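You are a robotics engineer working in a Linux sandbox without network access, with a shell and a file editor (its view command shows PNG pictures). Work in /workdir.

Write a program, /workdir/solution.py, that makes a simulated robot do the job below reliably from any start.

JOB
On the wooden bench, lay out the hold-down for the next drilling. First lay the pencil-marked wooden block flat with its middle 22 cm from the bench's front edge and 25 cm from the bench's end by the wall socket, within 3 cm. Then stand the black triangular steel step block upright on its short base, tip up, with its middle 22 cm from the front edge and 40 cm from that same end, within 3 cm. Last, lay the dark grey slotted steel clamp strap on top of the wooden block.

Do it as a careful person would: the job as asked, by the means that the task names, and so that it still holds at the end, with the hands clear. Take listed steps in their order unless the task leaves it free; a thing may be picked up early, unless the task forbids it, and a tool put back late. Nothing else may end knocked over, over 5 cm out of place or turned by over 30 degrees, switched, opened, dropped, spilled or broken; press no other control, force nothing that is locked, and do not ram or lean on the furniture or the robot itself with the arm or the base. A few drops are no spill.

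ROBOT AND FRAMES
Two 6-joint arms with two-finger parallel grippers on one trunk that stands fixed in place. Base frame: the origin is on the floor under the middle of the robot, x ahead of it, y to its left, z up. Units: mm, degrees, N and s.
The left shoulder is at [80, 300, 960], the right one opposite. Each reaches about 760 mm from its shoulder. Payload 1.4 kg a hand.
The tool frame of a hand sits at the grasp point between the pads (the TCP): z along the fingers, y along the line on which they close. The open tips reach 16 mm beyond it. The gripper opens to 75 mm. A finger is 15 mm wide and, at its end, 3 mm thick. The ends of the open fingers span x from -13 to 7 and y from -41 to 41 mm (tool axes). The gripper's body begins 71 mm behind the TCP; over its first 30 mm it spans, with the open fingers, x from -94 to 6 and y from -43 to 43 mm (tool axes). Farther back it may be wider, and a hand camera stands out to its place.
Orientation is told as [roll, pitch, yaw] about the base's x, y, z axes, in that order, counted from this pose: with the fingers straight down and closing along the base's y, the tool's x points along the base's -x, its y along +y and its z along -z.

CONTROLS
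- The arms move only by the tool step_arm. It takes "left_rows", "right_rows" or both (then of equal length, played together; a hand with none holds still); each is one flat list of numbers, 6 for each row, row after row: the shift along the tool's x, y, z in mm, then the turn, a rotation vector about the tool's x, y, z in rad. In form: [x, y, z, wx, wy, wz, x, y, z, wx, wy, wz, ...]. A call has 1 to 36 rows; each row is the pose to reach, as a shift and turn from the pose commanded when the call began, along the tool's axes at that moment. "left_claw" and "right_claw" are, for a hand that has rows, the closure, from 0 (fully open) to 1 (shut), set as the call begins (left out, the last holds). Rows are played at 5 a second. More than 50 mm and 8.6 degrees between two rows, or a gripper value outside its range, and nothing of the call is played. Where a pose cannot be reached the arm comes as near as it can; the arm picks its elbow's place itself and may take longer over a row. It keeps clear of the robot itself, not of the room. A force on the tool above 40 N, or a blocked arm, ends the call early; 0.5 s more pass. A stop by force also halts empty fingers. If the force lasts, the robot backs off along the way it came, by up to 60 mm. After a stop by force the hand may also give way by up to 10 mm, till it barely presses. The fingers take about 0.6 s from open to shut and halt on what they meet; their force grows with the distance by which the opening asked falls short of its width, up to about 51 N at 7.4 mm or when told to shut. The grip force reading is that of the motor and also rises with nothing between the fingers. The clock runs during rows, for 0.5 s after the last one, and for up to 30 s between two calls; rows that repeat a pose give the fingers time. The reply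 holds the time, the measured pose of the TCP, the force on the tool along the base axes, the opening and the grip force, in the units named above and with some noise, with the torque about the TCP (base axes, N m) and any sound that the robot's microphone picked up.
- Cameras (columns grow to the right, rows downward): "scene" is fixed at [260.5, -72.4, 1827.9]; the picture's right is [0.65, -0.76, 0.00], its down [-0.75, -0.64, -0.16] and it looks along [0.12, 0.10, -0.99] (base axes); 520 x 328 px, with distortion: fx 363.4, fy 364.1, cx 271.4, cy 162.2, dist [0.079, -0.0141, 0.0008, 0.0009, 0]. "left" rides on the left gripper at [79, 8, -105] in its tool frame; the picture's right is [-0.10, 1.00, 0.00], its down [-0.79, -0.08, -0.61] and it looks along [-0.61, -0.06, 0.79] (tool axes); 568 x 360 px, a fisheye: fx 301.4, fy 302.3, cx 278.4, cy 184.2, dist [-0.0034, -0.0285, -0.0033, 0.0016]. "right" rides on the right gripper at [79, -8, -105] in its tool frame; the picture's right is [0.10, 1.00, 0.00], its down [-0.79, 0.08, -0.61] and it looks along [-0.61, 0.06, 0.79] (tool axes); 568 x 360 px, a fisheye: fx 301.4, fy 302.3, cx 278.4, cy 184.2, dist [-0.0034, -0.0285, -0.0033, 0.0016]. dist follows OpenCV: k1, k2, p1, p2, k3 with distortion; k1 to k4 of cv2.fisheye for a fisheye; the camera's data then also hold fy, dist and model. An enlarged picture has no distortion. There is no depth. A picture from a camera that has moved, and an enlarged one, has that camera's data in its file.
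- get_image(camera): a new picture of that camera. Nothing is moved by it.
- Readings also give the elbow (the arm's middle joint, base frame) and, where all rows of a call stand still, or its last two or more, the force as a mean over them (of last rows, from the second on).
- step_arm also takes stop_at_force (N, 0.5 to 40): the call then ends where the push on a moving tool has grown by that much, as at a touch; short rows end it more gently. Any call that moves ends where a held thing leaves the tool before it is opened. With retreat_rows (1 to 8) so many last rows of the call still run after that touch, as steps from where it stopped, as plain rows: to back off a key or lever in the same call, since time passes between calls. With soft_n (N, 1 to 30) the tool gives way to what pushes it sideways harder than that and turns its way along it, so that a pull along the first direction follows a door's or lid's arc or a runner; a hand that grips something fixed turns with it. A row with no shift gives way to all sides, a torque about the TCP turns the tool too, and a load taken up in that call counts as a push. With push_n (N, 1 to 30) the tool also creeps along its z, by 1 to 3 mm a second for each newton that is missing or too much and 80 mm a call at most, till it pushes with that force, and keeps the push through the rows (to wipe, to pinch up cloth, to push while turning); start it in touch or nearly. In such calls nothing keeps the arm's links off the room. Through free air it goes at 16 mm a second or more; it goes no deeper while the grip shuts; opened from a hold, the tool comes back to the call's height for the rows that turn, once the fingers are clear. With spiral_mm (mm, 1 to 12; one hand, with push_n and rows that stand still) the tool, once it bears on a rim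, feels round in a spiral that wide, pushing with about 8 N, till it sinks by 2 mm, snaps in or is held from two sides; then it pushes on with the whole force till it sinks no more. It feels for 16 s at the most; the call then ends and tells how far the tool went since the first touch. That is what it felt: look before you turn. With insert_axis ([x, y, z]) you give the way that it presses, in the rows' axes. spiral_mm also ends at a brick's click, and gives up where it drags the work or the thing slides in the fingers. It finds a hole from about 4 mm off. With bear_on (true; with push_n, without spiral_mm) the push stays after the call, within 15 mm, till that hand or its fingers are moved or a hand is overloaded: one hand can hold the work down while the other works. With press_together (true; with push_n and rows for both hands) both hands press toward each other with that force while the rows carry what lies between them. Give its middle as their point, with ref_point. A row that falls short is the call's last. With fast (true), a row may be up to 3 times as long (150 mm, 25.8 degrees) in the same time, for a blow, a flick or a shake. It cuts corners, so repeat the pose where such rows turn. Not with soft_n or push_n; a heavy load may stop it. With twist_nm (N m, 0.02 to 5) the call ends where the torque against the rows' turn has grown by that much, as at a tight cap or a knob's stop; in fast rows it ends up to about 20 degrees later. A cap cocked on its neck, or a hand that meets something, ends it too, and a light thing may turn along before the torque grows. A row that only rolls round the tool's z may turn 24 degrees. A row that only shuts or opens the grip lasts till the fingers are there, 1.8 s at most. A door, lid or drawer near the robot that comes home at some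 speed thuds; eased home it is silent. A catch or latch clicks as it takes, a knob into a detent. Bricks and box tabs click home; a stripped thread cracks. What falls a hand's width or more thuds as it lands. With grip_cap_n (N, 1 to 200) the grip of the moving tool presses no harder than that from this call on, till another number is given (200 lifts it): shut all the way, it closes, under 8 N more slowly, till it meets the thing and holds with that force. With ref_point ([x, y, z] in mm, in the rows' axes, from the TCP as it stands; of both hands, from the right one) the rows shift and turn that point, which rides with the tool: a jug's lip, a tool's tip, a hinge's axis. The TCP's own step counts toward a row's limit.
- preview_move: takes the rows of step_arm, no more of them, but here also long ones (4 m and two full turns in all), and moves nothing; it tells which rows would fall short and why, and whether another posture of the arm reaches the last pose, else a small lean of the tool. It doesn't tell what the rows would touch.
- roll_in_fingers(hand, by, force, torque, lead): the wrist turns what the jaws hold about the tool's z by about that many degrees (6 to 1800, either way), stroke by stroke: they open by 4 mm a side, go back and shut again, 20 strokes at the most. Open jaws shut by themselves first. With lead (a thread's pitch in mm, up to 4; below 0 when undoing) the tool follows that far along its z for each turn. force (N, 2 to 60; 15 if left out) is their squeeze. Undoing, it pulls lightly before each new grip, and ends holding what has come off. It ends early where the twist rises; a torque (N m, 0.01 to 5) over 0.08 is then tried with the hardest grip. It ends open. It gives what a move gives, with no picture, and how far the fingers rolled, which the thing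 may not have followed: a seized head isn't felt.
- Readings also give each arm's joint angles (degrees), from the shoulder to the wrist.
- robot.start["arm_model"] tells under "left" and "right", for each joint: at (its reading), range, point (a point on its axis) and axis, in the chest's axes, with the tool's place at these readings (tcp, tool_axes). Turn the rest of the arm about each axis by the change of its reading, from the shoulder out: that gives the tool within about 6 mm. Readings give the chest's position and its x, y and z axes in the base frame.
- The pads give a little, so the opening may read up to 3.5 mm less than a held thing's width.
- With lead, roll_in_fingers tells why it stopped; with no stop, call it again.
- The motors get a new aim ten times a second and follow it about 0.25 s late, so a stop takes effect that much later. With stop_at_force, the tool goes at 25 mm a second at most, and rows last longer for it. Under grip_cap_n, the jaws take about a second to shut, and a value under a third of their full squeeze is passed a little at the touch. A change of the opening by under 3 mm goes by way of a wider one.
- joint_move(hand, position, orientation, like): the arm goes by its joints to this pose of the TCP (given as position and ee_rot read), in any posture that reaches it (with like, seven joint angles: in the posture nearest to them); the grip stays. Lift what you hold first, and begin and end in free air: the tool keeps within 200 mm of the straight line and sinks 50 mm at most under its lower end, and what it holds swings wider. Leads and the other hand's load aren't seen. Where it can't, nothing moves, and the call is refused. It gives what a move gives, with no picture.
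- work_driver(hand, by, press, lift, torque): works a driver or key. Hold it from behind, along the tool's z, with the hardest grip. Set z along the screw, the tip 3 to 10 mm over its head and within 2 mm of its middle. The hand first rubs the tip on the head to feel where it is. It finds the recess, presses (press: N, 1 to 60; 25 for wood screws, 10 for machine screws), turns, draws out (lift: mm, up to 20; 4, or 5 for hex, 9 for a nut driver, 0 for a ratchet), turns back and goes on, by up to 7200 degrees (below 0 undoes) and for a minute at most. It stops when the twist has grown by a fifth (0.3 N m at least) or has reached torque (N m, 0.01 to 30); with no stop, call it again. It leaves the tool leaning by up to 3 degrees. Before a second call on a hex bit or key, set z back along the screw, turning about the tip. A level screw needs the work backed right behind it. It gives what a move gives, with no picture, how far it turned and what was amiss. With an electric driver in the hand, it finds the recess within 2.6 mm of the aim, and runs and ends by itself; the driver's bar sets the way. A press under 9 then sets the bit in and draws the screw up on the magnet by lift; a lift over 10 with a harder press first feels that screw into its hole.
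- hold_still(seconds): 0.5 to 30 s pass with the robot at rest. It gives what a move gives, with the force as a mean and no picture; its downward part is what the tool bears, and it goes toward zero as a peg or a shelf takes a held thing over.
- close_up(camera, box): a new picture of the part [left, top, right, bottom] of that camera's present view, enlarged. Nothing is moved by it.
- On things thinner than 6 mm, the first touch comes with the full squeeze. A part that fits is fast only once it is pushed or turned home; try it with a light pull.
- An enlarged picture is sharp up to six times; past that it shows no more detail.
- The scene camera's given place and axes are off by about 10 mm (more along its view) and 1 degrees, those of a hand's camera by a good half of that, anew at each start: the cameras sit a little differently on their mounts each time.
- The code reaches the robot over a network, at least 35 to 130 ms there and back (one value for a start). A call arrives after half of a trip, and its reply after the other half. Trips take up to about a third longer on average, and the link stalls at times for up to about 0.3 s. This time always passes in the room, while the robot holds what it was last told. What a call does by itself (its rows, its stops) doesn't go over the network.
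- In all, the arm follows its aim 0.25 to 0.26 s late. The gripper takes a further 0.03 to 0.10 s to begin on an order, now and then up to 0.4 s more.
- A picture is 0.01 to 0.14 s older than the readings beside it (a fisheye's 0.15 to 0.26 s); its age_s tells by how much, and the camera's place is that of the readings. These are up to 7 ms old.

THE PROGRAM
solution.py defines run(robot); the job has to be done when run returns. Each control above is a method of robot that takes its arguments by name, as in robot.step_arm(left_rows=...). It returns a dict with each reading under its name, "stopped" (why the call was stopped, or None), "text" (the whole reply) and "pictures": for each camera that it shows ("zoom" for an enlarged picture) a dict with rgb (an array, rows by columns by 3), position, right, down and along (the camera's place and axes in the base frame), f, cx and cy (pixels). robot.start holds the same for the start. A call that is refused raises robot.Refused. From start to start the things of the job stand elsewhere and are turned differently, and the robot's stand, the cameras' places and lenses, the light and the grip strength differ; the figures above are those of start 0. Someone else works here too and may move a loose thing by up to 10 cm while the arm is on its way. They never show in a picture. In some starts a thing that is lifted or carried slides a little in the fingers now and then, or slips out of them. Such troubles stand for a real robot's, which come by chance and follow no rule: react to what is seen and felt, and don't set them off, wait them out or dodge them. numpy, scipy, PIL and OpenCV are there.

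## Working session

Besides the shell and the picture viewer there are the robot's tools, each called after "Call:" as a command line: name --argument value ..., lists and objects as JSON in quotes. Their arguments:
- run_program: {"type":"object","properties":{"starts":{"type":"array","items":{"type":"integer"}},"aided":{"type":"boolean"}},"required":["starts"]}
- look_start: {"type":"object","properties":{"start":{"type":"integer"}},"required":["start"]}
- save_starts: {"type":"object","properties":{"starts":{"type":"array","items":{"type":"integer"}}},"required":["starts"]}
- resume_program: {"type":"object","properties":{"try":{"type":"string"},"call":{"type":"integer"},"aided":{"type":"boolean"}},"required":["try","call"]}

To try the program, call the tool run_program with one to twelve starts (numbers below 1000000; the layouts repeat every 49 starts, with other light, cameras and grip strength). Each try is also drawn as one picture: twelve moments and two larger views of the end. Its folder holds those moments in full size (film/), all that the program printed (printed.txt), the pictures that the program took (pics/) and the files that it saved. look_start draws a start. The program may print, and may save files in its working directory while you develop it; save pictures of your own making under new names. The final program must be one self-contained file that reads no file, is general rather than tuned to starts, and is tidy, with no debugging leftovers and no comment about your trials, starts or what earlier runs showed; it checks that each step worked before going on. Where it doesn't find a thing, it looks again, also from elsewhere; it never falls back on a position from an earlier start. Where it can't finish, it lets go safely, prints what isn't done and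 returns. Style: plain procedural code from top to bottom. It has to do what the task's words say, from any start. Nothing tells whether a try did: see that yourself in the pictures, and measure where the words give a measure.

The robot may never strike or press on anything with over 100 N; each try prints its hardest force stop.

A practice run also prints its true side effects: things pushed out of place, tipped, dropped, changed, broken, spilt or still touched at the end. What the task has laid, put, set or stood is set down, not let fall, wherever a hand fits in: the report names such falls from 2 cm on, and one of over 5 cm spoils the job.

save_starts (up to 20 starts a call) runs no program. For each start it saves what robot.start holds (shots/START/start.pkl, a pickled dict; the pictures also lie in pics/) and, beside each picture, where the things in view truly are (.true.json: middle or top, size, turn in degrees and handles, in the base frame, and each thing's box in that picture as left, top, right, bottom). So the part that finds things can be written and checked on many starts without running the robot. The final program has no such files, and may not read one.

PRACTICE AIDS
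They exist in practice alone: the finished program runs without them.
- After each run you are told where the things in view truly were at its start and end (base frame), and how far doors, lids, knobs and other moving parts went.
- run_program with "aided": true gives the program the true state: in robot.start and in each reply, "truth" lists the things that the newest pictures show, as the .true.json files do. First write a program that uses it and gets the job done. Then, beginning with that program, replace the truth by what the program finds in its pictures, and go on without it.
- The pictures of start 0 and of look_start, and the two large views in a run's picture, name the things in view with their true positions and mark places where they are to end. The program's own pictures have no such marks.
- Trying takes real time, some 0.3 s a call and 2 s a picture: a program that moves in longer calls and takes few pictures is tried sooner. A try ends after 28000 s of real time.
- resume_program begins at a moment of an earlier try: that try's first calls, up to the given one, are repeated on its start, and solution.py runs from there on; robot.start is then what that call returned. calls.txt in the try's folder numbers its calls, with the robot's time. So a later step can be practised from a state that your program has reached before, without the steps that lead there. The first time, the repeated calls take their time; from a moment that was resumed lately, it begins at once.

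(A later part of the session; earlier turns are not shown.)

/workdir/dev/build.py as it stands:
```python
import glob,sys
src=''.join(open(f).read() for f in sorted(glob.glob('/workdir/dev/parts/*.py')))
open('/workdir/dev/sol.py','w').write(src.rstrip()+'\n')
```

Call:
run_program --starts '[22,24,31,36,38,39,40,41,43,44,46,47]' --aided true

```text
start 22: the program ran to its end; ended at 292 s after 157 calls; force stops 0; side effects: none; picture: runs/024_start22/film.png
truly, at the start (base frame, mm): wooden block middle [488.0, 272.0, 909.0], turned 0.0 degrees; side bench top top [693.0, -450.0, 900.0], turned -90.0 degrees; steel step block middle [428.0, -37.0, 913.0], turned -176.0 degrees; steel clamp strap middle [575.0, -263.0, 910.0], turned 162.0 degrees; left side bench drawer middle [566.0, -121.0, 778.0], slid to 0.0 (shut 0.0, open 415.0); microfibre cloth middle [570.0, -508.0, 903.0], its own corners [[451.0, -642.0, 903.0], [694.0, -629.0, 904.0], [684.0, -383.0, 903.0], [440.0, -395.0, 904.0]], 100% lying open
truly, at the end (base frame, mm): wooden block middle [588.0, 43.0, 909.0], turned 5.0 degrees; side bench top top [693.0, -450.0, 900.0], turned -90.0 degrees; steel step block middle [589.0, -106.0, 942.0], turned 124.0 degrees; steel clamp strap middle [583.0, 44.0, 928.0], turned 101.0 degrees; microfibre cloth middle [570.0, -508.0, 903.0], its own corners [[451.0, -642.0, 903.0], [694.0, -629.0, 904.0], [684.0, -383.0, 903.0], [440.0, -395.0, 904.0]], 100% lying open
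truly, parts that move: left side bench drawer slides from 0 (shut) to 415 (open) mm: 0 at the start, 0 to 0 on the way, 0 at the end; pack two catch turns from 0 (shut) to 9 (open) degrees: -0 at the start, -0 to -0 on the way, -0 at the end; g clamp screw turns from 5000 (shut) to 0 (open) degrees: -0 at the start, -0 to -0 on the way, -0 at the end; g clamp pad slides from -25 (shut) to 42 (open) mm: -0 at the start, -0 to -0 on the way, -0 at the end

start 24: the program ran to its end; ended at 256 s after 148 calls; force stops 0; side effects: none; picture: runs/024_start24/film.png
truly, at the start (base frame, mm): wooden block middle [511.0, 94.0, 909.0], turned 0.0 degrees; side bench top top [693.0, -500.0, 900.0], turned -90.0 degrees; steel step block middle [428.0, -87.0, 913.0], turned -176.0 degrees; steel clamp strap middle [423.0, -248.0, 910.0], turned 65.0 degrees; left side bench drawer middle [566.0, -171.0, 778.0], slid to 0.0 (shut 0.0, open 415.0); microfibre cloth middle [570.0, -558.0, 903.0], its own corners [[451.0, -692.0, 903.0], [694.0, -679.0, 904.0], [684.0, -433.0, 903.0], [440.0, -445.0, 904.0]], 100% lying open
truly, at the end (base frame, mm): wooden block middle [588.0, 1.0, 909.0], turned 0.0 degrees; side bench top top [693.0, -500.0, 900.0], turned -90.0 degrees; steel step block middle [587.0, -142.0, 942.0], turned 85.0 degrees; steel clamp strap middle [588.0, 7.0, 928.0], turned 89.0 degrees; spare cap screw middle [468.0, -740.0, 916.0], turned 0.0 degrees
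truly, parts that move: left side bench drawer slides from 0 (shut) to 415 (open) mm: 0 at the start, 0 to 0 on the way, 0 at the end; pack two catch turns from 0 (shut) to 9 (open) degrees: -0 at the start, -0 to -0 on the way, -0 at the end; g clamp screw turns from 5000 (shut) to 0 (open) degrees: -0 at the start, -0 to -0 on the way, -0 at the end; g clamp pad slides from -25 (shut) to 42 (open) mm: -0 at the start, -0 to -0 on the way, -0 at the end

start 31: the program ran to its end; ended at 264 s after 148 calls; force stops 0; side effects: none; picture: runs/024_start31/film.png
truly, at the start (base frame, mm): wooden block middle [538.0, 82.0, 909.0], turned 0.0 degrees; side bench top top [743.0, -500.0, 900.0], turned -90.0 degrees; steel step block middle [478.0, -87.0, 913.0], turned -176.0 degrees; steel clamp strap middle [607.0, -372.0, 910.0], turned -115.0 degrees; left side bench drawer middle [616.0, -171.0, 778.0], slid to 0.0 (shut 0.0, open 415.0); microfibre cloth middle [620.0, -558.0, 903.0], its own corners [[501.0, -692.0, 903.0], [744.0, -679.0, 904.0], [734.0, -433.0, 903.0], [490.0, -445.0, 904.0]], 100% lying open
truly, at the end (base frame, mm): wooden block middle [641.0, 0.0, 909.0], turned -11.0 degrees; side bench top top [743.0, -500.0, 900.0], turned -90.0 degrees; steel step block middle [643.0, -146.0, 942.0], turned 106.0 degrees; steel clamp strap middle [632.0, 5.0, 928.0], turned -91.0 degrees
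truly, parts that move: left side bench drawer slides from 0 (shut) to 415 (open) mm: 0 at the start, 0 to 0 on the way, 0 at the end; pack two catch turns from 0 (shut) to 9 (open) degrees: -0 at the start, -0 to -0 on the way, -0 at the end; g clamp screw turns from 5000 (shut) to 0 (open) degrees: -0 at the start, -0 to -0 on the way, -0 at the end; g clamp pad slides from -25 (shut) to 42 (open) mm: -0 at the start, -0 to -0 on the way, -0 at the end

start 36: the program ran to its end; ended at 396 s after 199 calls; force stops 0; side effects: none; picture: runs/024_start36/film.png
truly, at the start (base frame, mm): wooden block middle [569.0, 54.0, 909.0], turned 0.0 degrees; side bench top top [743.0, -450.0, 900.0], turned -90.0 degrees; steel step block middle [478.0, -37.0, 913.0], turned -176.0 degrees; steel clamp strap middle [463.0, -231.0, 910.0], turned -169.0 degrees; left side bench drawer middle [616.0, -121.0, 778.0], slid to 0.0 (shut 0.0, open 415.0); microfibre cloth middle [620.0, -508.0, 903.0], its own corners [[501.0, -642.0, 903.0], [744.0, -629.0, 904.0], [734.0, -383.0, 903.0], [490.0, -395.0, 904.0]], 100% lying open; spare cap screw middle [518.0, -690.0, 916.0], turned 0.0 degrees
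truly, at the end (base frame, mm): wooden block middle [641.0, 44.0, 909.0], turned -6.0 degrees; side bench top top [743.0, -450.0, 900.0], turned -90.0 degrees; steel step block middle [638.0, -109.0, 942.0], turned -127.0 degrees; steel clamp strap middle [639.0, 42.0, 928.0], turned -96.0 degrees; spare cap screw middle [518.0, -690.0, 916.0], turned 0.0 degrees
truly, parts that move: left side bench drawer slides from 0 (shut) to 415 (open) mm: 0 at the start, 0 to 0 on the way, 0 at the end; pack two catch turns from 0 (shut) to 9 (open) degrees: -0 at the start, -0 to -0 on the way, -0 at the end; g clamp screw turns from 5000 (shut) to 0 (open) degrees: -0 at the start, -0 to -0 on the way, -0 at the end; g clamp pad slides from -25 (shut) to 42 (open) mm: -0 at the start, -0 to -0 on the way, -0 at the end

start 38: the program ran to its end; ended at 265 s after 152 calls; force stops 0; side effects: none; picture: runs/024_start38/film.png
truly, at the start (base frame, mm): wooden block middle [518.0, 176.0, 909.0], turned 0.0 degrees; side bench top top [693.0, -400.0, 900.0], turned -90.0 degrees; steel step block middle [428.0, 13.0, 913.0], turned -176.0 degrees; steel clamp strap middle [441.0, -212.0, 910.0], turned -142.0 degrees; microfibre cloth middle [570.0, -458.0, 903.0], its own corners [[451.0, -592.0, 903.0], [694.0, -579.0, 904.0], [684.0, -333.0, 903.0], [440.0, -345.0, 904.0]], 100% lying open; left side bench drawer middle [566.0, -71.0, 778.0], slid to 0.0 (shut 0.0, open 415.0); spare cap screw middle [468.0, -640.0, 916.0], turned 0.0 degrees
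truly, at the end (base frame, mm): wooden block middle [589.0, 101.0, 909.0], turned 5.0 degrees; side bench top top [693.0, -400.0, 900.0], turned -90.0 degrees; steel step block middle [586.0, -39.0, 942.0], turned 135.0 degrees; steel clamp strap middle [592.0, 96.0, 928.0], turned -85.0 degrees; spare cap screw middle [468.0, -640.0, 916.0], turned 0.0 degrees
truly, parts that move: left side bench drawer slides from 0 (shut) to 415 (open) mm: 0 at the start, 0 to 0 on the way, 0 at the end; pack two catch turns from 0 (shut) to 9 (open) degrees: -0 at the start, -0 to -0 on the way, -0 at the end; g clamp screw turns from 5000 (shut) to 0 (open) degrees: -0 at the start, -0 to -0 on the way, -0 at the end; g clamp pad slides from -25 (shut) to 42 (open) mm: -0 at the start, -0 to -0 on the way, -0 at the end

start 39: the program ran to its end; ended at 316 s after 182 calls; force stops 0; side effects: none; picture: runs/024_start39/film.png
truly, at the start (base frame, mm): wooden block middle [550.0, 148.0, 909.0], turned 0.0 degrees; side bench top top [743.0, -450.0, 900.0], turned -90.0 degrees; steel step block middle [478.0, -37.0, 913.0], turned -176.0 degrees; steel clamp strap middle [516.0, -254.0, 910.0], turned -128.0 degrees; left side bench drawer middle [616.0, -121.0, 778.0], slid to 0.0 (shut 0.0, open 415.0); microfibre cloth middle [620.0, -508.0, 903.0], its own corners [[501.0, -642.0, 903.0], [744.0, -629.0, 904.0], [734.0, -383.0, 903.0], [490.0, -395.0, 904.0]], 100% lying open; spare cap screw middle [518.0, -690.0, 916.0], turned 0.0 degrees
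truly, at the end (base frame, mm): wooden block middle [642.0, 48.0, 909.0], turned 0.0 degrees; side bench top top [743.0, -450.0, 900.0], turned -90.0 degrees; steel step block middle [640.0, -97.0, 942.0], turned 94.0 degrees; steel clamp strap middle [637.0, 45.0, 928.0], turned -91.0 degrees; spare cap screw middle [518.0, -690.0, 916.0], turned 0.0 degrees
truly, parts that move: left side bench drawer slides from 0 (shut) to 415 (open) mm: 0 at the start, 0 to 0 on the way, 0 at the end; pack two catch turns from 0 (shut) to 9 (open) degrees: -0 at the start, -0 to -0 on the way, -0 at the end; g clamp screw turns from 5000 (shut) to 0 (open) degrees: -0 at the start, -0 to -0 on the way, -0 at the end; g clamp pad slides from -25 (shut) to 42 (open) mm: -0 at the start, -0 to -0 on the way, -0 at the end

start 40: the program ran to its end; ended at 258 s after 139 calls; force stops 0; side effects: none; picture: runs/024_start40/film.png
truly, at the start (base frame, mm): wooden block middle [515.0, 157.0, 909.0], turned 0.0 degrees; side bench top top [693.0, -450.0, 900.0], turned -90.0 degrees; steel step block middle [428.0, -37.0, 913.0], turned -176.0 degrees; steel clamp strap middle [501.0, -277.0, 910.0], turned -75.0 degrees; microfibre cloth middle [570.0, -508.0, 903.0], its own corners [[451.0, -642.0, 903.0], [694.0, -629.0, 904.0], [684.0, -383.0, 903.0], [440.0, -395.0, 904.0]], 100% lying open; left side bench drawer middle [566.0, -121.0, 778.0], slid to 0.0 (shut 0.0, open 415.0); spare cap screw middle [468.0, -690.0, 916.0], turned 0.0 degrees
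truly, at the end (base frame, mm): wooden block middle [588.0, 47.0, 909.0], turned 7.0 degrees; side bench top top [693.0, -450.0, 900.0], turned -90.0 degrees; steel step block middle [588.0, -99.0, 942.0], turned 128.0 degrees; steel clamp strap middle [585.0, 49.0, 928.0], turned -78.0 degrees; microfibre cloth middle [570.0, -508.0, 903.0], its own corners [[451.0, -642.0, 903.0], [694.0, -629.0, 904.0], [684.0, -383.0, 903.0], [440.0, -395.0, 904.0]], 100% lying open
truly, parts that move: left side bench drawer slides from 0 (shut) to 415 (open) mm: 0 at the start, 0 to 0 on the way, 0 at the end; pack two catch turns from 0 (shut) to 9 (open) degrees: -0 at the start, -0 to -0 on the way, -0 at the end; g clamp screw turns from 5000 (shut) to 0 (open) degrees: -0 at the start, -0 to -0 on the way, -0 at the end

start 41: the program ran to its end; ended at 324 s after 169 calls; force stops 0; side effects: none; picture: runs/024_start41/film.png
truly, at the start (base frame, mm): wooden block middle [542.0, 247.0, 909.0], turned 0.0 degrees; side bench top top [743.0, -400.0, 900.0], turned -90.0 degrees; steel step block middle [478.0, 13.0, 913.0], turned -176.0 degrees; steel clamp strap middle [543.0, -204.0, 910.0], turned 141.0 degrees; microfibre cloth middle [620.0, -458.0, 903.0], its own corners [[501.0, -592.0, 903.0], [744.0, -579.0, 904.0], [734.0, -333.0, 903.0], [490.0, -345.0, 904.0]], 100% lying open; left side bench drawer middle [616.0, -71.0, 778.0], slid to 0.0 (shut 0.0, open 415.0); spare cap screw middle [518.0, -640.0, 916.0], turned 0.0 degrees
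truly, at the end (base frame, mm): wooden block middle [637.0, 98.0, 909.0], turned 6.0 degrees; side bench top top [743.0, -400.0, 900.0], turned -90.0 degrees; steel step block middle [635.0, -46.0, 942.0], turned -124.0 degrees; steel clamp strap middle [633.0, 95.0, 928.0], turned 97.0 degrees; spare cap screw middle [518.0, -640.0, 916.0], turned 0.0 degrees
truly, parts that move: left side bench drawer slides from 0 (shut) to 415 (open) mm: 0 at the start, 0 to 0 on the way, 0 at the end; pack two catch turns from 0 (shut) to 9 (open) degrees: -0 at the start, -0 to -0 on the way, -0 at the end; g clamp screw turns from 5000 (shut) to 0 (open) degrees: -0 at the start, -0 to -0 on the way, -0 at the end; g clamp pad slides from -25 (shut) to 42 (open) mm: -0 at the start, -0 to -0 on the way, -0 at the end

start 43: the program ran to its end; ended at 264 s after 145 calls; force stops 0; side effects: none; picture: runs/024_start43/film.png
truly, at the start (base frame, mm): wooden block middle [527.0, 95.0, 909.0], turned 0.0 degrees; side bench top top [693.0, -450.0, 900.0], turned -90.0 degrees; steel step block middle [428.0, -37.0, 913.0], turned -176.0 degrees; steel clamp strap middle [391.0, -207.0, 910.0], turned -11.0 degrees; left side bench drawer middle [566.0, -121.0, 778.0], slid to 0.0 (shut 0.0, open 415.0); microfibre cloth middle [570.0, -508.0, 903.0], its own corners [[451.0, -642.0, 903.0], [694.0, -629.0, 904.0], [684.0, -383.0, 903.0], [440.0, -395.0, 904.0]], 100% lying open; spare cap screw middle [468.0, -690.0, 916.0], turned 0.0 degrees
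truly, at the end (base frame, mm): wooden block middle [588.0, 49.0, 909.0], turned 6.0 degrees; side bench top top [693.0, -450.0, 900.0], turned -90.0 degrees; steel step block middle [586.0, -96.0, 942.0], turned 127.0 degrees; steel clamp strap middle [582.0, 55.0, 928.0], turned -79.0 degrees; microfibre cloth middle [570.0, -508.0, 903.0], its own corners [[451.0, -642.0, 903.0], [694.0, -629.0, 904.0], [684.0, -383.0, 903.0], [440.0, -395.0, 904.0]], 100% lying open
truly, parts that move: left side bench drawer slides from 0 (shut) to 415 (open) mm: 0 at the start, 0 to 0 on the way, 0 at the end; pack two catch turns from 0 (shut) to 9 (open) degrees: -0 at the start, -0 to -0 on the way, -0 at the end; g clamp screw turns from 5000 (shut) to 0 (open) degrees: -0 at the start, -0 to -0 on the way, -0 at the end; g clamp pad slides from -25 (shut) to 42 (open) mm: -0 at the start, -0 to -0 on the way, -0 at the end

start 44: the program ran to its end; ended at 292 s after 166 calls; force stops 0; side effects: none; picture: runs/024_start44/film.png
truly, at the start (base frame, mm): wooden block middle [502.0, 232.0, 909.0], turned 0.0 degrees; side bench top top [693.0, -450.0, 900.0], turned -90.0 degrees; steel step block middle [428.0, -37.0, 913.0], turned -176.0 degrees; steel clamp strap middle [448.0, -266.0, 910.0], turned 38.0 degrees; left side bench drawer middle [566.0, -121.0, 778.0], slid to 0.0 (shut 0.0, open 415.0); microfibre cloth middle [570.0, -508.0, 903.0], its own corners [[451.0, -642.0, 903.0], [694.0, -629.0, 904.0], [684.0, -383.0, 903.0], [440.0, -395.0, 904.0]], 100% lying open; spare cap screw middle [468.0, -690.0, 916.0], turned 0.0 degrees
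truly, at the end (base frame, mm): wooden block middle [590.0, 49.0, 909.0], turned 5.0 degrees; side bench top top [693.0, -450.0, 900.0], turned -90.0 degrees; steel step block middle [584.0, -92.0, 942.0], turned 110.0 degrees; steel clamp strap middle [580.0, 49.0, 928.0], turned 100.0 degrees; microfibre cloth middle [570.0, -508.0, 903.0], its own corners [[451.0, -642.0, 903.0], [694.0, -629.0, 904.0], [684.0, -383.0, 903.0], [440.0, -395.0, 904.0]], 100% lying open
truly, parts that move: left side bench drawer slides from 0 (shut) to 415 (open) mm: 0 at the start, 0 to 0 on the way, 0 at the end; pack two catch turns from 0 (shut) to 9 (open) degrees: -0 at the start, -0 to -0 on the way, -0 at the end; g clamp screw turns from 5000 (shut) to 0 (open) degrees: -0 at the start, -0 to -0 on the way, -0 at the end; g clamp pad slides from -25 (shut) to 42 (open) mm: -0 at the start, -0 to -0 on the way, -0 at the end

start 46: the program ran to its end; ended at 307 s after 175 calls; force stops 0; side effects: none; picture: runs/024_start46/film.png
truly, at the start (base frame, mm): wooden block middle [457.0, 150.0, 909.0], turned 0.0 degrees; side bench top top [693.0, -450.0, 900.0], turned -90.0 degrees; steel step block middle [428.0, -37.0, 913.0], turned -176.0 degrees; steel clamp strap middle [478.0, -168.0, 910.0], turned -162.0 degrees; left side bench drawer middle [566.0, -121.0, 778.0], slid to 0.0 (shut 0.0, open 415.0); microfibre cloth middle [570.0, -508.0, 903.0], its own corners [[451.0, -642.0, 903.0], [694.0, -629.0, 904.0], [684.0, -383.0, 903.0], [440.0, -395.0, 904.0]], 100% lying open; spare cap screw middle [468.0, -690.0, 916.0], turned 0.0 degrees
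truly, at the end (base frame, mm): wooden block middle [591.0, 51.0, 909.0], turned 2.0 degrees; side bench top top [693.0, -450.0, 900.0], turned -90.0 degrees; steel step block middle [584.0, -101.0, 942.0], turned 89.0 degrees; steel clamp strap middle [593.0, 45.0, 928.0], turned -88.0 degrees; microfibre cloth middle [570.0, -508.0, 903.0], its own corners [[451.0, -642.0, 903.0], [694.0, -629.0, 904.0], [684.0, -383.0, 903.0], [440.0, -395.0, 904.0]], 100% lying open
truly, parts that move: left side bench drawer slides from 0 (shut) to 415 (open) mm: 0 at the start, 0 to 0 on the way, 0 at the end; pack two catch turns from 0 (shut) to 9 (open) degrees: -0 at the start, -0 to -0 on the way, -0 at the end; g clamp screw turns from 5000 (shut) to 0 (open) degrees: -0 at the start, -0 to -0 on the way, -0 at the end; g clamp pad slides from -25 (shut) to 42 (open) mm: -0 at the start, -0 to -0 on the way, -0 at the end

start 47: the program ran to its end; ended at 263 s after 146 calls; force stops 0; side effects: none; picture: runs/024_start47/film.png
truly, at the start (base frame, mm): wooden block middle [523.0, 156.0, 909.0], turned 0.0 degrees; side bench top top [693.0, -450.0, 900.0], turned -90.0 degrees; steel step block middle [428.0, -37.0, 913.0], turned -176.0 degrees; steel clamp strap middle [531.0, -199.0, 910.0], turned 102.0 degrees; left side bench drawer middle [566.0, -121.0, 778.0], slid to 0.0 (shut 0.0, open 415.0); microfibre cloth middle [570.0, -508.0, 903.0], its own corners [[451.0, -642.0, 903.0], [694.0, -629.0, 904.0], [684.0, -383.0, 903.0], [440.0, -395.0, 904.0]], 100% lying open; spare cap screw middle [468.0, -690.0, 916.0], turned 0.0 degrees
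truly, at the end (base frame, mm): wooden block middle [590.0, 48.0, 909.0], turned 6.0 degrees; side bench top top [693.0, -450.0, 900.0], turned -90.0 degrees; steel step block middle [584.0, -97.0, 942.0], turned 87.0 degrees; steel clamp strap middle [572.0, 50.0, 928.0], turned 101.0 degrees; spare cap screw middle [468.0, -690.0, 916.0], turned 0.0 degrees
truly, parts that move: left side bench drawer slides from 0 (shut) to 415 (open) mm: 0 at the start, 0 to 0 on the way, 0 at the end; pack two catch turns from 0 (shut) to 9 (open) degrees: -0 at the start, -0 to -0 on the way, -0 at the end; g clamp screw turns from 5000 (shut) to 0 (open) degrees: -0 at the start, -0 to -0 on the way, -0 at the end; g clamp pad slides from -25 (shut) to 42 (open) mm: -0 at the start, -0 to -0 on the way, -0 at the end
```

```bash
cd /workdir/dev; ls; ls /workdir | head -50; cat mk.sh; cat t_pinch.py | head -40
```

```text
__pycache__
build.py
dv.py
exp1.py
kin.py
mk.sh
mock0.py
mv.py
parts
reg.pkl
reg.py
reg2.py
shape.py
show.sh
sol.py
sub.py
t_bench.py
t_c.py
t_c2.py
t_corr.py
t_find.py
t_fing.py
t_fing2.py
t_hand.py
t_log.py
t_mount.py
t_moved.py
t_pinch.py
t_plan.py
t_pre.py
t_reg.py
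t_replay.py
t_sag.py
t_scale.py
t_st.py
t_st2.py
t_surv.py
t_top.py
t_topple.py
t_v.py
tail.py
tools_show.py
vis.py
dev
pics
runs
shots
solution.py
start0
#!/bin/bash
cd /workdir/dev; python build.py
if [ "$1" = final ]; then cp sol.py ../solution.py; else cat sol.py tail.py > ../solution.py; fi
python -c "import runpy;runpy.run_path('/workdir/solution.py')" && python -m pyflakes sol.py 2>/dev/null; wc -l sol.py
import pickle,glob,sys,re,numpy as np
for d in sorted(glob.glob('../runs/'+sys.argv[1]+'*')):
    T=[l for l in open(d+'/out.txt')];L=None
    for i,l in enumerate(T):
        if 'PINCH' not in l: continue
        seg=[];
        for m in T[i+1:]:
            seg.append(m)
            if 'PLACES' in m: break
        took=[m for m in seg if 'took' in m]
        if not took: continue
        L=L or pickle.load(open(d+'/log.pkl','rb'));c=int(took[0].split()[0][1:]);side=l.split()[2];o=[]
        pre=[m for m in seg if ' pre ' in m][-1].split('pre')[1].strip()[5:]
        for n,k,r in L[c:c+8]:
            t=[t for t in r.get('truth') or [] if 'step' in t['name']]
            if n=='step_arm' and side+'_rows' in k: o.append('%.1f/%s%s'%(r[side+'_grip_width'],t[0]['tilt'] if t else '?','!' if r['stopped'] else ''))
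        print(d[9:].replace('_start','/'),side[0],pre.replace(' ',',').replace(',,',','),' '.join(o),seg[-1].split('step')[1].split()[3])
```

```bash
cd /workdir/dev; sed -n 1,420p sol.py
```

```text
"""Lay out the hold-down on the bench: wooden block, step block, clamp strap.

All places are kept in the frame of a top view of the bench that is made with the scene
camera. Things are found by fitting their edges to pictures. A hand's true pose is found by
matching the wood grain in its camera's picture to the top view. Units: mm, degrees, N.
Poses are 4 x 4 matrices.
"""
from types import SimpleNamespace

import cv2
import numpy as np
from scipy.ndimage import map_coordinates
from scipy.optimize import least_squares, minimize
from scipy.spatial import ConvexHull
from scipy.spatial.transform import Rotation

TOP = 900.0                                      # height of the bench top
WOOD, STEP, STRAP = "wooden block", "step block", "clamp strap"
GOALS = {WOOD: (220, 250), STEP: (220, 400)}     # from the front edge, from the socket's end
SIDE = {"left": 1.0, "right": -1.0}


class Trouble(Exception):
    """A step did not work and has to be tried again."""


# ---------------------------------------------------------------- poses

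def turn(axis, degrees):
    """The turn about axis 'x', 'y' or 'z'; a stack of them for an array of angles."""
    angle = np.radians(degrees)
    i, j = {"x": (1, 2), "y": (2, 0), "z": (0, 1)}[axis]
    pose = np.zeros(np.shape(angle) + (4, 4)) + np.eye(4)
    pose[..., i, i] = pose[..., j, j] = np.cos(angle)
    pose[..., j, i], pose[..., i, j] = np.sin(angle), -np.sin(angle)
    return pose


def shift(x, y, z):
    xyz = np.stack(np.broadcast_arrays(x, y, z), -1)
    pose = np.zeros(xyz.shape[:-1] + (4, 4)) + np.eye(4)
    pose[..., :3, 3] = xyz
    return pose


def apply(pose, points):
    return points @ np.swapaxes(pose[..., :3, :3], -1, -2) + pose[..., None, :3, 3]


def nudged(pose, change):
    """The pose shifted by change[:3] and turned on the spot by change[3:], in fixed axes."""
    new = pose.copy()
    new[:3, 3] += change[:3]
    new[:3, :3] = Rotation.from_rotvec(change[3:], degrees=True).as_matrix() @ pose[:3, :3]
    return new


def difference(pose, origin):
    """The change that nudges origin into pose."""
    spin = Rotation.from_matrix(pose[:3, :3] @ origin[:3, :3].T).as_rotvec(degrees=True)
    return np.r_[pose[:3, 3] - origin[:3, 3], spin]


def between(start, end, count):
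    """So many poses on the straight way from the start, the last of them the end."""
    change = difference(end, start)
    return [nudged(start, change * (i + 1) / count) for i in range(count)]


def unit(vectors):
    return vectors / (np.linalg.norm(vectors, axis=-1, keepdims=True) + 1e-9)


def heading(vector):
    return np.degrees(np.arctan2(vector[..., 1], vector[..., 0]))


def wrapped(degrees):
    return (degrees + 180) % 360 - 180


inverse = np.linalg.inv
length = np.linalg.norm


# ---------------------------------------------------------------- the arm's geometry

# Joints: turn, shoulder, elbow bend, wrist pitch, wrist yaw, roll.
LOWEST_JOINTS = np.array([-140, -80, 0, -74, -88, -118])
HIGHEST_JOINTS = np.array([140, 118, 161, 101.7, 88, 118])
UPPER_ARM, FOREARM, WRIST, WRIST_TO_TCP = 264.0, 252.2, 74.0, (44.0, 0.0, 166.3)
OPEN = 75.0
STIFFNESS = np.array([80, 80, 80, 10, 10, 10]) * 1e3      # N mm a radian
STICKING = np.array([0.15, 0.4, 0.4, 0.4, 0.3, 0.2])      # how far friction holds a joint back


def shoulder(side):
    return np.array([60.0, 300.0 * SIDE[side], 960.0])


def tool_at(side, joints):
    q = np.moveaxis(joints, -1, 0)
    return (shift(*shoulder(side)) @ turn("z", q[0]) @ shift(20, 0, 0) @ turn("y", q[1])
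            @ shift(0, 0, UPPER_ARM) @ turn("y", q[2]) @ shift(0, 0, FOREARM) @ turn("y", q[3])
            @ shift(0, 0, WRIST) @ turn("x", -q[4]) @ turn("z", q[5]) @ shift(*WRIST_TO_TCP))


def joints_for(side, tool):
    """The joint angles for tool poses. Out of reach, the elbow's bend is 0."""
    x, y, z, place = np.moveaxis(tool[..., :3, :], -1, 0)
    wrist = place - WRIST_TO_TCP[0] * x - WRIST_TO_TCP[2] * z - shoulder(side)
    out = unit(wrist * (1, 1, 0))
    pitch = np.arctan2((z * out).sum(-1), z[..., 2]) % (2 * np.pi)
    yaw = np.arcsin(np.clip(np.cross(out, z)[..., 2], -1, 1))
    ahead = length(wrist[..., :2], axis=-1) - 20 - WRIST * np.sin(pitch)
    above = wrist[..., 2] - WRIST * np.cos(pitch)
    bend = np.arccos(np.clip((ahead ** 2 + above ** 2 - UPPER_ARM ** 2 - FOREARM ** 2)
                             / (2 * UPPER_ARM * FOREARM), -1, 1))
    lean = np.arctan2(ahead, above) - np.arctan2(FOREARM * np.sin(bend),
                                                 UPPER_ARM + FOREARM * np.cos(bend))
    unrolled = np.cos(pitch)[..., None] * out - np.sin(pitch)[..., None] * (0, 0, 1)
    roll = np.arctan2(-(y * unrolled).sum(-1), (x * unrolled).sum(-1))
    return np.degrees(np.stack([np.arctan2(out[..., 1], out[..., 0]), lean, bend,
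                                pitch - lean - bend, yaw, roll], -1))


def joint_room(joints):
    """Degrees to the nearest limit; an elbow that is nearly straight counts as at its limit."""
    room = np.minimum(joints - LOWEST_JOINTS, HIGHEST_JOINTS - joints)
    room[..., 2] = np.minimum(room[..., 2], (joints[..., 2] - 14) / 2.5)
    return room.min(-1)


def levers(side, joints, point):
    """How far a point of the tool rises (mm a radian) as each joint turns."""
    moved = tool_at(side, joints[..., None, :] + np.vstack([np.zeros(6), 0.01 * np.eye(6)]))
    heights = moved[..., 2, :] @ np.r_[point, 1]
    return (heights[..., 1:] - heights[..., :1]) / np.radians(0.01)


def aimed(place, azimuth, tilt):
    """The tool pointing down and, by the tilt, toward the azimuth, with its camera underneath."""
    return shift(*place) @ turn("z", azimuth) @ turn("y", 180 - np.asarray(tilt))


def finger_points(opening):
    """Points on the finger on the tool's +y side."""
    return np.array([(x, opening / 2 + y, z)
                     for z, thick in ((16, 3), (4, 5), (-10, 7), (-27, 14), (-45, 23), (-62, 24))
                     for x in np.linspace(6.5, -4 - 0.73 * (16 - z), 2 + (16 - z) // 30)
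                     for y in (0, thick)])


def hand_points(opening=OPEN):
    """Points on the fingers, the gripper's body and the camera (tool frame)."""
    finger = finger_points(opening)
    body = [(x, y, z) for x in (6, -44, -94) for y in (-43, -14, 14, 43) for z in (-71, -105, -140)]
    ball = [20 * np.array((np.cos(a), y, np.sin(a))) for a in np.arange(0, 6.2, np.pi / 6)
            for y in (-1, 0, 1)]
    return np.vstack([finger, finger * (1, -1, 1), body, np.add(ball, (79, 0, -105)),
                      [(25, 0, -110), (45, 0, -110)]])


# ---------------------------------------------------------------- cameras

MAP_CORNER, MAP_SHAPE = np.array([140.0, -540.0]), (760, 1020)      # the top view, 1 mm a pixel


def as_view(picture):
    """A picture of the robot, with its camera's place and axes as a pose."""
    u, _, v = np.linalg.svd(np.stack([picture[k] for k in ("right", "down", "along")], 1))
    pose = shift(*picture["position"])
    pose[:3, :3] = u @ v
    return dict(picture, pose=pose, rgb=np.asarray(picture["rgb"], np.float32))


def project(view, points):
    """Pixels (column, row) of points."""
    x, y, z = np.moveaxis((points - view["pose"][:3, 3]) @ view["pose"][:3, :3], -1, 0)
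    k = view.get("dist")
    if view.get("model") == "fisheye":
        radius = np.hypot(x, y) + 1e-9
        angle = np.minimum(np.arctan2(radius, z), 1.35)
        scale = angle * np.polyval([k[3], k[2], k[1], k[0], 1], angle ** 2) / radius
        x, y = x * scale, y * scale
    else:
        x, y = x / np.maximum(z, 1), y / np.maximum(z, 1)
        if k is not None:
            r2 = np.minimum(x * x + y * y, 3)
            scale = np.polyval([k[4], k[1], k[0], 1], r2)
            x, y = (x * scale + 2 * k[2] * x * y + k[3] * (r2 + 2 * x * x),
                    y * scale + 2 * k[3] * x * y + k[2] * (r2 + 2 * y * y))
    return np.stack([view["f"] * x + view["cx"], view.get("fy", view["f"]) * y + view["cy"]], -1)


def border_distance(view, pixels):
    """How far pixels lie inside the picture (below 0: outside)."""
    size = np.array(view["rgb"].shape[1::-1]) - 1
    return np.minimum(pixels, size - pixels).min(-1)


def plane_grid(corner, shape, spacing=1.0, height=TOP):
    x, y = np.meshgrid(*(corner[i] + spacing * np.arange(shape[i]) for i in (0, 1)), indexing="ij")
    return np.stack([x, y, np.full_like(x, height)], -1)


def onto_plane(eye, points, height=TOP):
    """Where the lines from the eye through the points meet a level plane (x, y)."""
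    rays = points - eye
    return eye[:2] + rays[..., :2] * (height - eye[2]) / np.minimum(rays[..., 2:], -1e-3)


def resample(image, pixels):
    pixels = pixels.astype(np.float32)
    return cv2.remap(image, pixels[..., 0], pixels[..., 1], cv2.INTER_LINEAR,
                     borderMode=cv2.BORDER_REPLICATE)


def blur(image, sigma):
    return cv2.GaussianBlur(np.asarray(image, np.float32), (0, 0), sigma)


def top_view(views):
    """Pictures from one place, joined into one that looks straight down from there."""
    grid = plane_grid(MAP_CORNER, MAP_SHAPE)
    total, weights = np.zeros(MAP_SHAPE + (3,), np.float32), np.zeros(MAP_SHAPE, np.float32)
    for view in views:
        pixels = project(view, grid)
        weight = np.clip(border_distance(view, pixels) - 2, 0, 30).astype(np.float32)
        total += resample(view["rgb"], pixels) * weight[..., None]
        weights += weight
    eye = views[0]["pose"][:3, 3]
    return {"rgb": total / np.maximum(weights, 1e-6)[..., None], "seen": weights > 3,
            "pose": shift(*eye) @ turn("z", 90) @ turn("x", 180), "f": eye[2] - TOP,
            "cx": eye[1] - MAP_CORNER[1], "cy": eye[0] - MAP_CORNER[0]}


def brightness(rgb):
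    return np.log(rgb @ np.float32([0.5, 0.3, 0.2]) + 10)


def warmth(rgb):
    return np.log((rgb[..., 0] + 4) / (rgb[..., 2] + 4))


def woodiness(rgb):
    """The bench is both brighter and warmer than the floor, the steel and the hands."""
    return brightness(rgb) + 3 * warmth(rgb)


def shows(view, pixels, margin):
    """Which of the pixels hold a part of the picture."""
    inside = border_distance(view, pixels) > margin
    if "seen" in view:
        inside &= map_coordinates(view["seen"], np.moveaxis(pixels, -1, 0)[::-1], order=0)
    return inside


# ---------------------------------------------------------------- the bench

# The bench is a pose whose origin is its front corner by the wall socket, the left one as seen
# from the front; x runs into the bench, and y along the front edge, away from the bench.
WORK_DEPTH = 360                                 # how far into the bench things are looked for


def on_bench(bench, points):
    """The distances of points from the front edge and from the socket's end."""
    offset = np.asarray(points)[..., :2] - bench[:2, 3]
    return offset @ bench[:2, 0], -offset @ bench[:2, 1]


def bench_point(bench, depth, along):
    return (bench @ shift(depth, -along, 0))[..., :2, 3]


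def bench_middle(top):
    """A point well inside the bench top, and the heading across its grain, away from the robot."""
    score = np.where(top["seen"], blur(brightness(top["rgb"]) + warmth(top["rgb"]), 6), -1)
    inner = cv2.erode(score, np.ones((31, 31)))
    wood = inner > np.percentile(inner[top["seen"]], 75)
    light = blur(np.log(top["rgb"][..., 2] + 10), 1.5)
    wide = inner > np.median(inner[wood]) - 0.2
    slope = (np.gradient(light, axis=0) + 1j * np.gradient(light, axis=1))[wide]
    capped = slope / np.maximum(abs(slope), np.percentile(abs(slope), 90) + 1e-6)
    return (np.median(np.argwhere(wood), 0) + MAP_CORNER,
            np.degrees(np.angle((capped ** 2).sum())) / 2)


def find_rim(view, inside, outward, reach, sideways, shortest, beyond):
    """The first long, straight rim of the bench top on the way from a point inside toward the
    heading outward; what lies the given distance beyond it must not be bench either.

    Gives a point on the rim and the heading across it, or None.
    """
    smooth = blur(view["rgb"], 1)
    images = brightness(smooth), 2 * warmth(smooth)
    out, side = np.meshgrid(np.arange(float(reach)), np.arange(*sideways, 4.0), indexing="ij")
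    angles, lengths, sharpness, middles = outward + np.arange(-4.5, 4.6, 0.25), [], [], []
    for angle in angles:
        points = apply(shift(*inside, TOP) @ turn("z", angle), np.stack([out, side, 0 * out], -1))
        pixels = project(view, points)
        seen = shows(view, pixels, 3)
        strips = np.array([resample(image, pixels) for image in images])
        near, far = ((strips[:, :-beyond] - strips[:, gap:reach - beyond + gap]).max(0)
                     for gap in (4, beyond))
        on_rim = (near > 0.08) & (far > 0.08) & seen[:-beyond] & seen[beyond:]
        lengths.append(4 * on_rim.sum(1))
        sharpness.append((np.minimum(near, 0.6) * on_rim).sum(1))
        middles.append((side[0] * on_rim).sum(1) / np.maximum(on_rim.sum(1), 1))
    long_enough = np.array(lengths) >= max(shortest, 0.65 * np.max(lengths))
    if not long_enough.any():
        return None
    first = np.flatnonzero(long_enough.any(0))[0]
    sharpness = (np.array(sharpness) * long_enough)[:, :first + 14]
    best, row = np.unravel_index(sharpness.argmax(), sharpness.shape)
    frame = shift(*inside, TOP) @ turn("z", angles[best])
    return (frame @ (row + 2, middles[best][row], 0, 1))[:2], angles[best]


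def find_corner(view, front, start, reach):
    """The bench's pose, if its end shows within reach from the start along the front rim."""
    rim = find_rim(view, bench_point(front, 0, start), heading(front[:3, 1]), reach,
                   (-400, -10), 150, 45)
    if rim is None:
        return None
    normal = turn("z", rim[1])[:2, 0]
    return front @ shift(0, normal @ (rim[0] - front[:2, 3]) / (normal @ front[:2, 1]), 0)


def find_bench(top):
    """The bench's pose, and whether its end shows; if not, that is put far away."""
    middle, inward = bench_middle(top)
    start = middle + 60 * turn("z", inward)[:2, 0]
    rim = find_rim(top, start, inward + 180, 520, (-450, 450), 280, 5)
    if rim is None:
        raise Trouble("the bench's front edge is not to be seen")
    front = shift(*rim[0], TOP) @ turn("z", rim[1] + 180)
    bench = find_corner(top, front, 0, 700)
    return (front @ shift(0, 1000, 0), False) if bench is None else (bench, True)


# ---------------------------------------------------------------- finding the things

def solid(points, mass, weight, rests, pencil=(), slot=()):
    """A convex thing: corners about its middle, centre of mass, weight, the ways in which it
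    can rest (the usual one first), and the lines on its face."""
    hull = ConvexHull(np.array(points, float))
    edges = [(hull.points[np.intersect1d(hull.simplices[i], hull.simplices[j])],
              hull.equations[[i, j], :3])
             for i, beside in enumerate(hull.neighbors) for j in beside
             if i < j and hull.equations[i, :3] @ hull.equations[j, :3] < 0.9999]
    outline = np.vstack([np.linspace(*ends, int(length(ends[1] - ends[0]) / 12) + 2)
                         for ends, _ in edges])
    return SimpleNamespace(corners=hull.points, faces=np.unique(hull.equations.round(4), axis=0),
                           edges=edges, outline=outline, mass=np.array(mass, float),
                           weight=weight, rests=rests, pencil=pencil, slot=slot)


FLAT, FLIPPED, ON_BACK = (turn("x", angle) for angle in (0, 180, 90))
UPRIGHT, ON_SLOPE = turn("y", -90), turn("x", -90) @ turn("z", 30)
SHAPES = {
    WOOD: solid([(x, y, z) for x in (-75, 75) for y in (-25, 25) for z in (-9, 9)],
                (0, 0, 0), 0.7, [FLAT, FLIPPED],
                pencil=[(-42, 2.4, 44, -1.6), (-36, -11, -36, 13), (0, -12, 0, 12),
                        (36, -13, 36, 11), (10, 8.5, 25, -11), (9.5, -10.5, 27, 7.5)]),
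    STEP: solid([(x, y, z) for x, y in ((-42, -28), (42, -28), (42, -19.5), (-42, 29))
                 for z in (-12.5, 12.5)],
                (-10, -8.5, 0), 5.3, [FLAT, FLIPPED, UPRIGHT, ON_BACK, ON_SLOPE]),
    STRAP: solid([(x, side * y, z) for side in (-1, 1) for x, y, z in (
                     (-72, 13.5, 10), (-72, 13.5, 5), (-60, 13.5, -10), (52, 13.5, -10),
                     (72, 6, -10), (72, 6, 0), (52, 13.5, 8), (46, 13.5, 10))],
                 (-5, 0, 0), 3.9, [FLAT, FLIPPED],
                 slot=[(-35, 3), (-29, 7), (36, 7), (42, 3), (42, -3), (36, -7), (-29, -7),
                       (-35, -3)]),
}


def resting(name, rest, x, y, yaw, floor=TOP):
    """The pose of a thing that rests in the given way with its middle over x, y."""
    height = floor - apply(rest, SHAPES[name].corners)[:, 2].min()
    return shift(x, y, height) @ turn("z", yaw) @ rest


def is_far(eye):
    return eye[2] > TOP + 600


def visible_edges(name, pose, eye):
    """The edges that show from the eye, in the thing's own frame.

    Each is (start, end, a direction to its darker side or None for a dark line, weight).
    """
    shape, by_top = SHAPES[name], name == WOOD and is_far(eye)
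    eye, edges = apply(inverse(pose), eye[None])[0], []
    for (start, end), normals in shape.edges:
        facing = normals @ (eye - start) > 0
        if by_top:
            if (facing & (normals @ pose[2, :3] > 0.7)).any():
                edges.append((start, end, normals[np.argmin(normals @ pose[2, :3])], 1.0))
        elif facing[0] != facing[1]:
            edges.append((start, end, shape.mass - start, 1.0))
    z = shape.corners[:, 2].max() * np.sign(eye[2])
    if abs(eye[1]) < 0.55 * abs(eye[2]) and abs(eye[0]) < 2 * abs(eye[2]):
        for a, b in zip(shape.slot, shape.slot[1:] + shape.slot[:1]):
            start, end = np.r_[a, z], np.r_[b, z]
            into_metal = np.cross((0, 0, 1), end - start)
            if into_metal @ (eye - start) > 0:
                edges.append((start, end, into_metal, 0.7))
    if by_top and eye[2] > 0:
        edges += [(np.r_[x0, y0, z], np.r_[x1, y1, z], None, 0.7) for x0, y0, x1, y1 in shape.pencil]
    return edges


def probes(name, pose, eye, reach, spacing):
    """Pairs of points astride the thing's edges, a dark and a bright one, in its own frame."""
    own_eye = apply(inverse(pose), eye[None])[0]
    dark, bright, weights = [], [], []
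    for start, end, darker, weight in visible_edges(name, pose, eye):
        ray = unit(start - own_eye)
        span = length(np.cross(end - start, ray))
```

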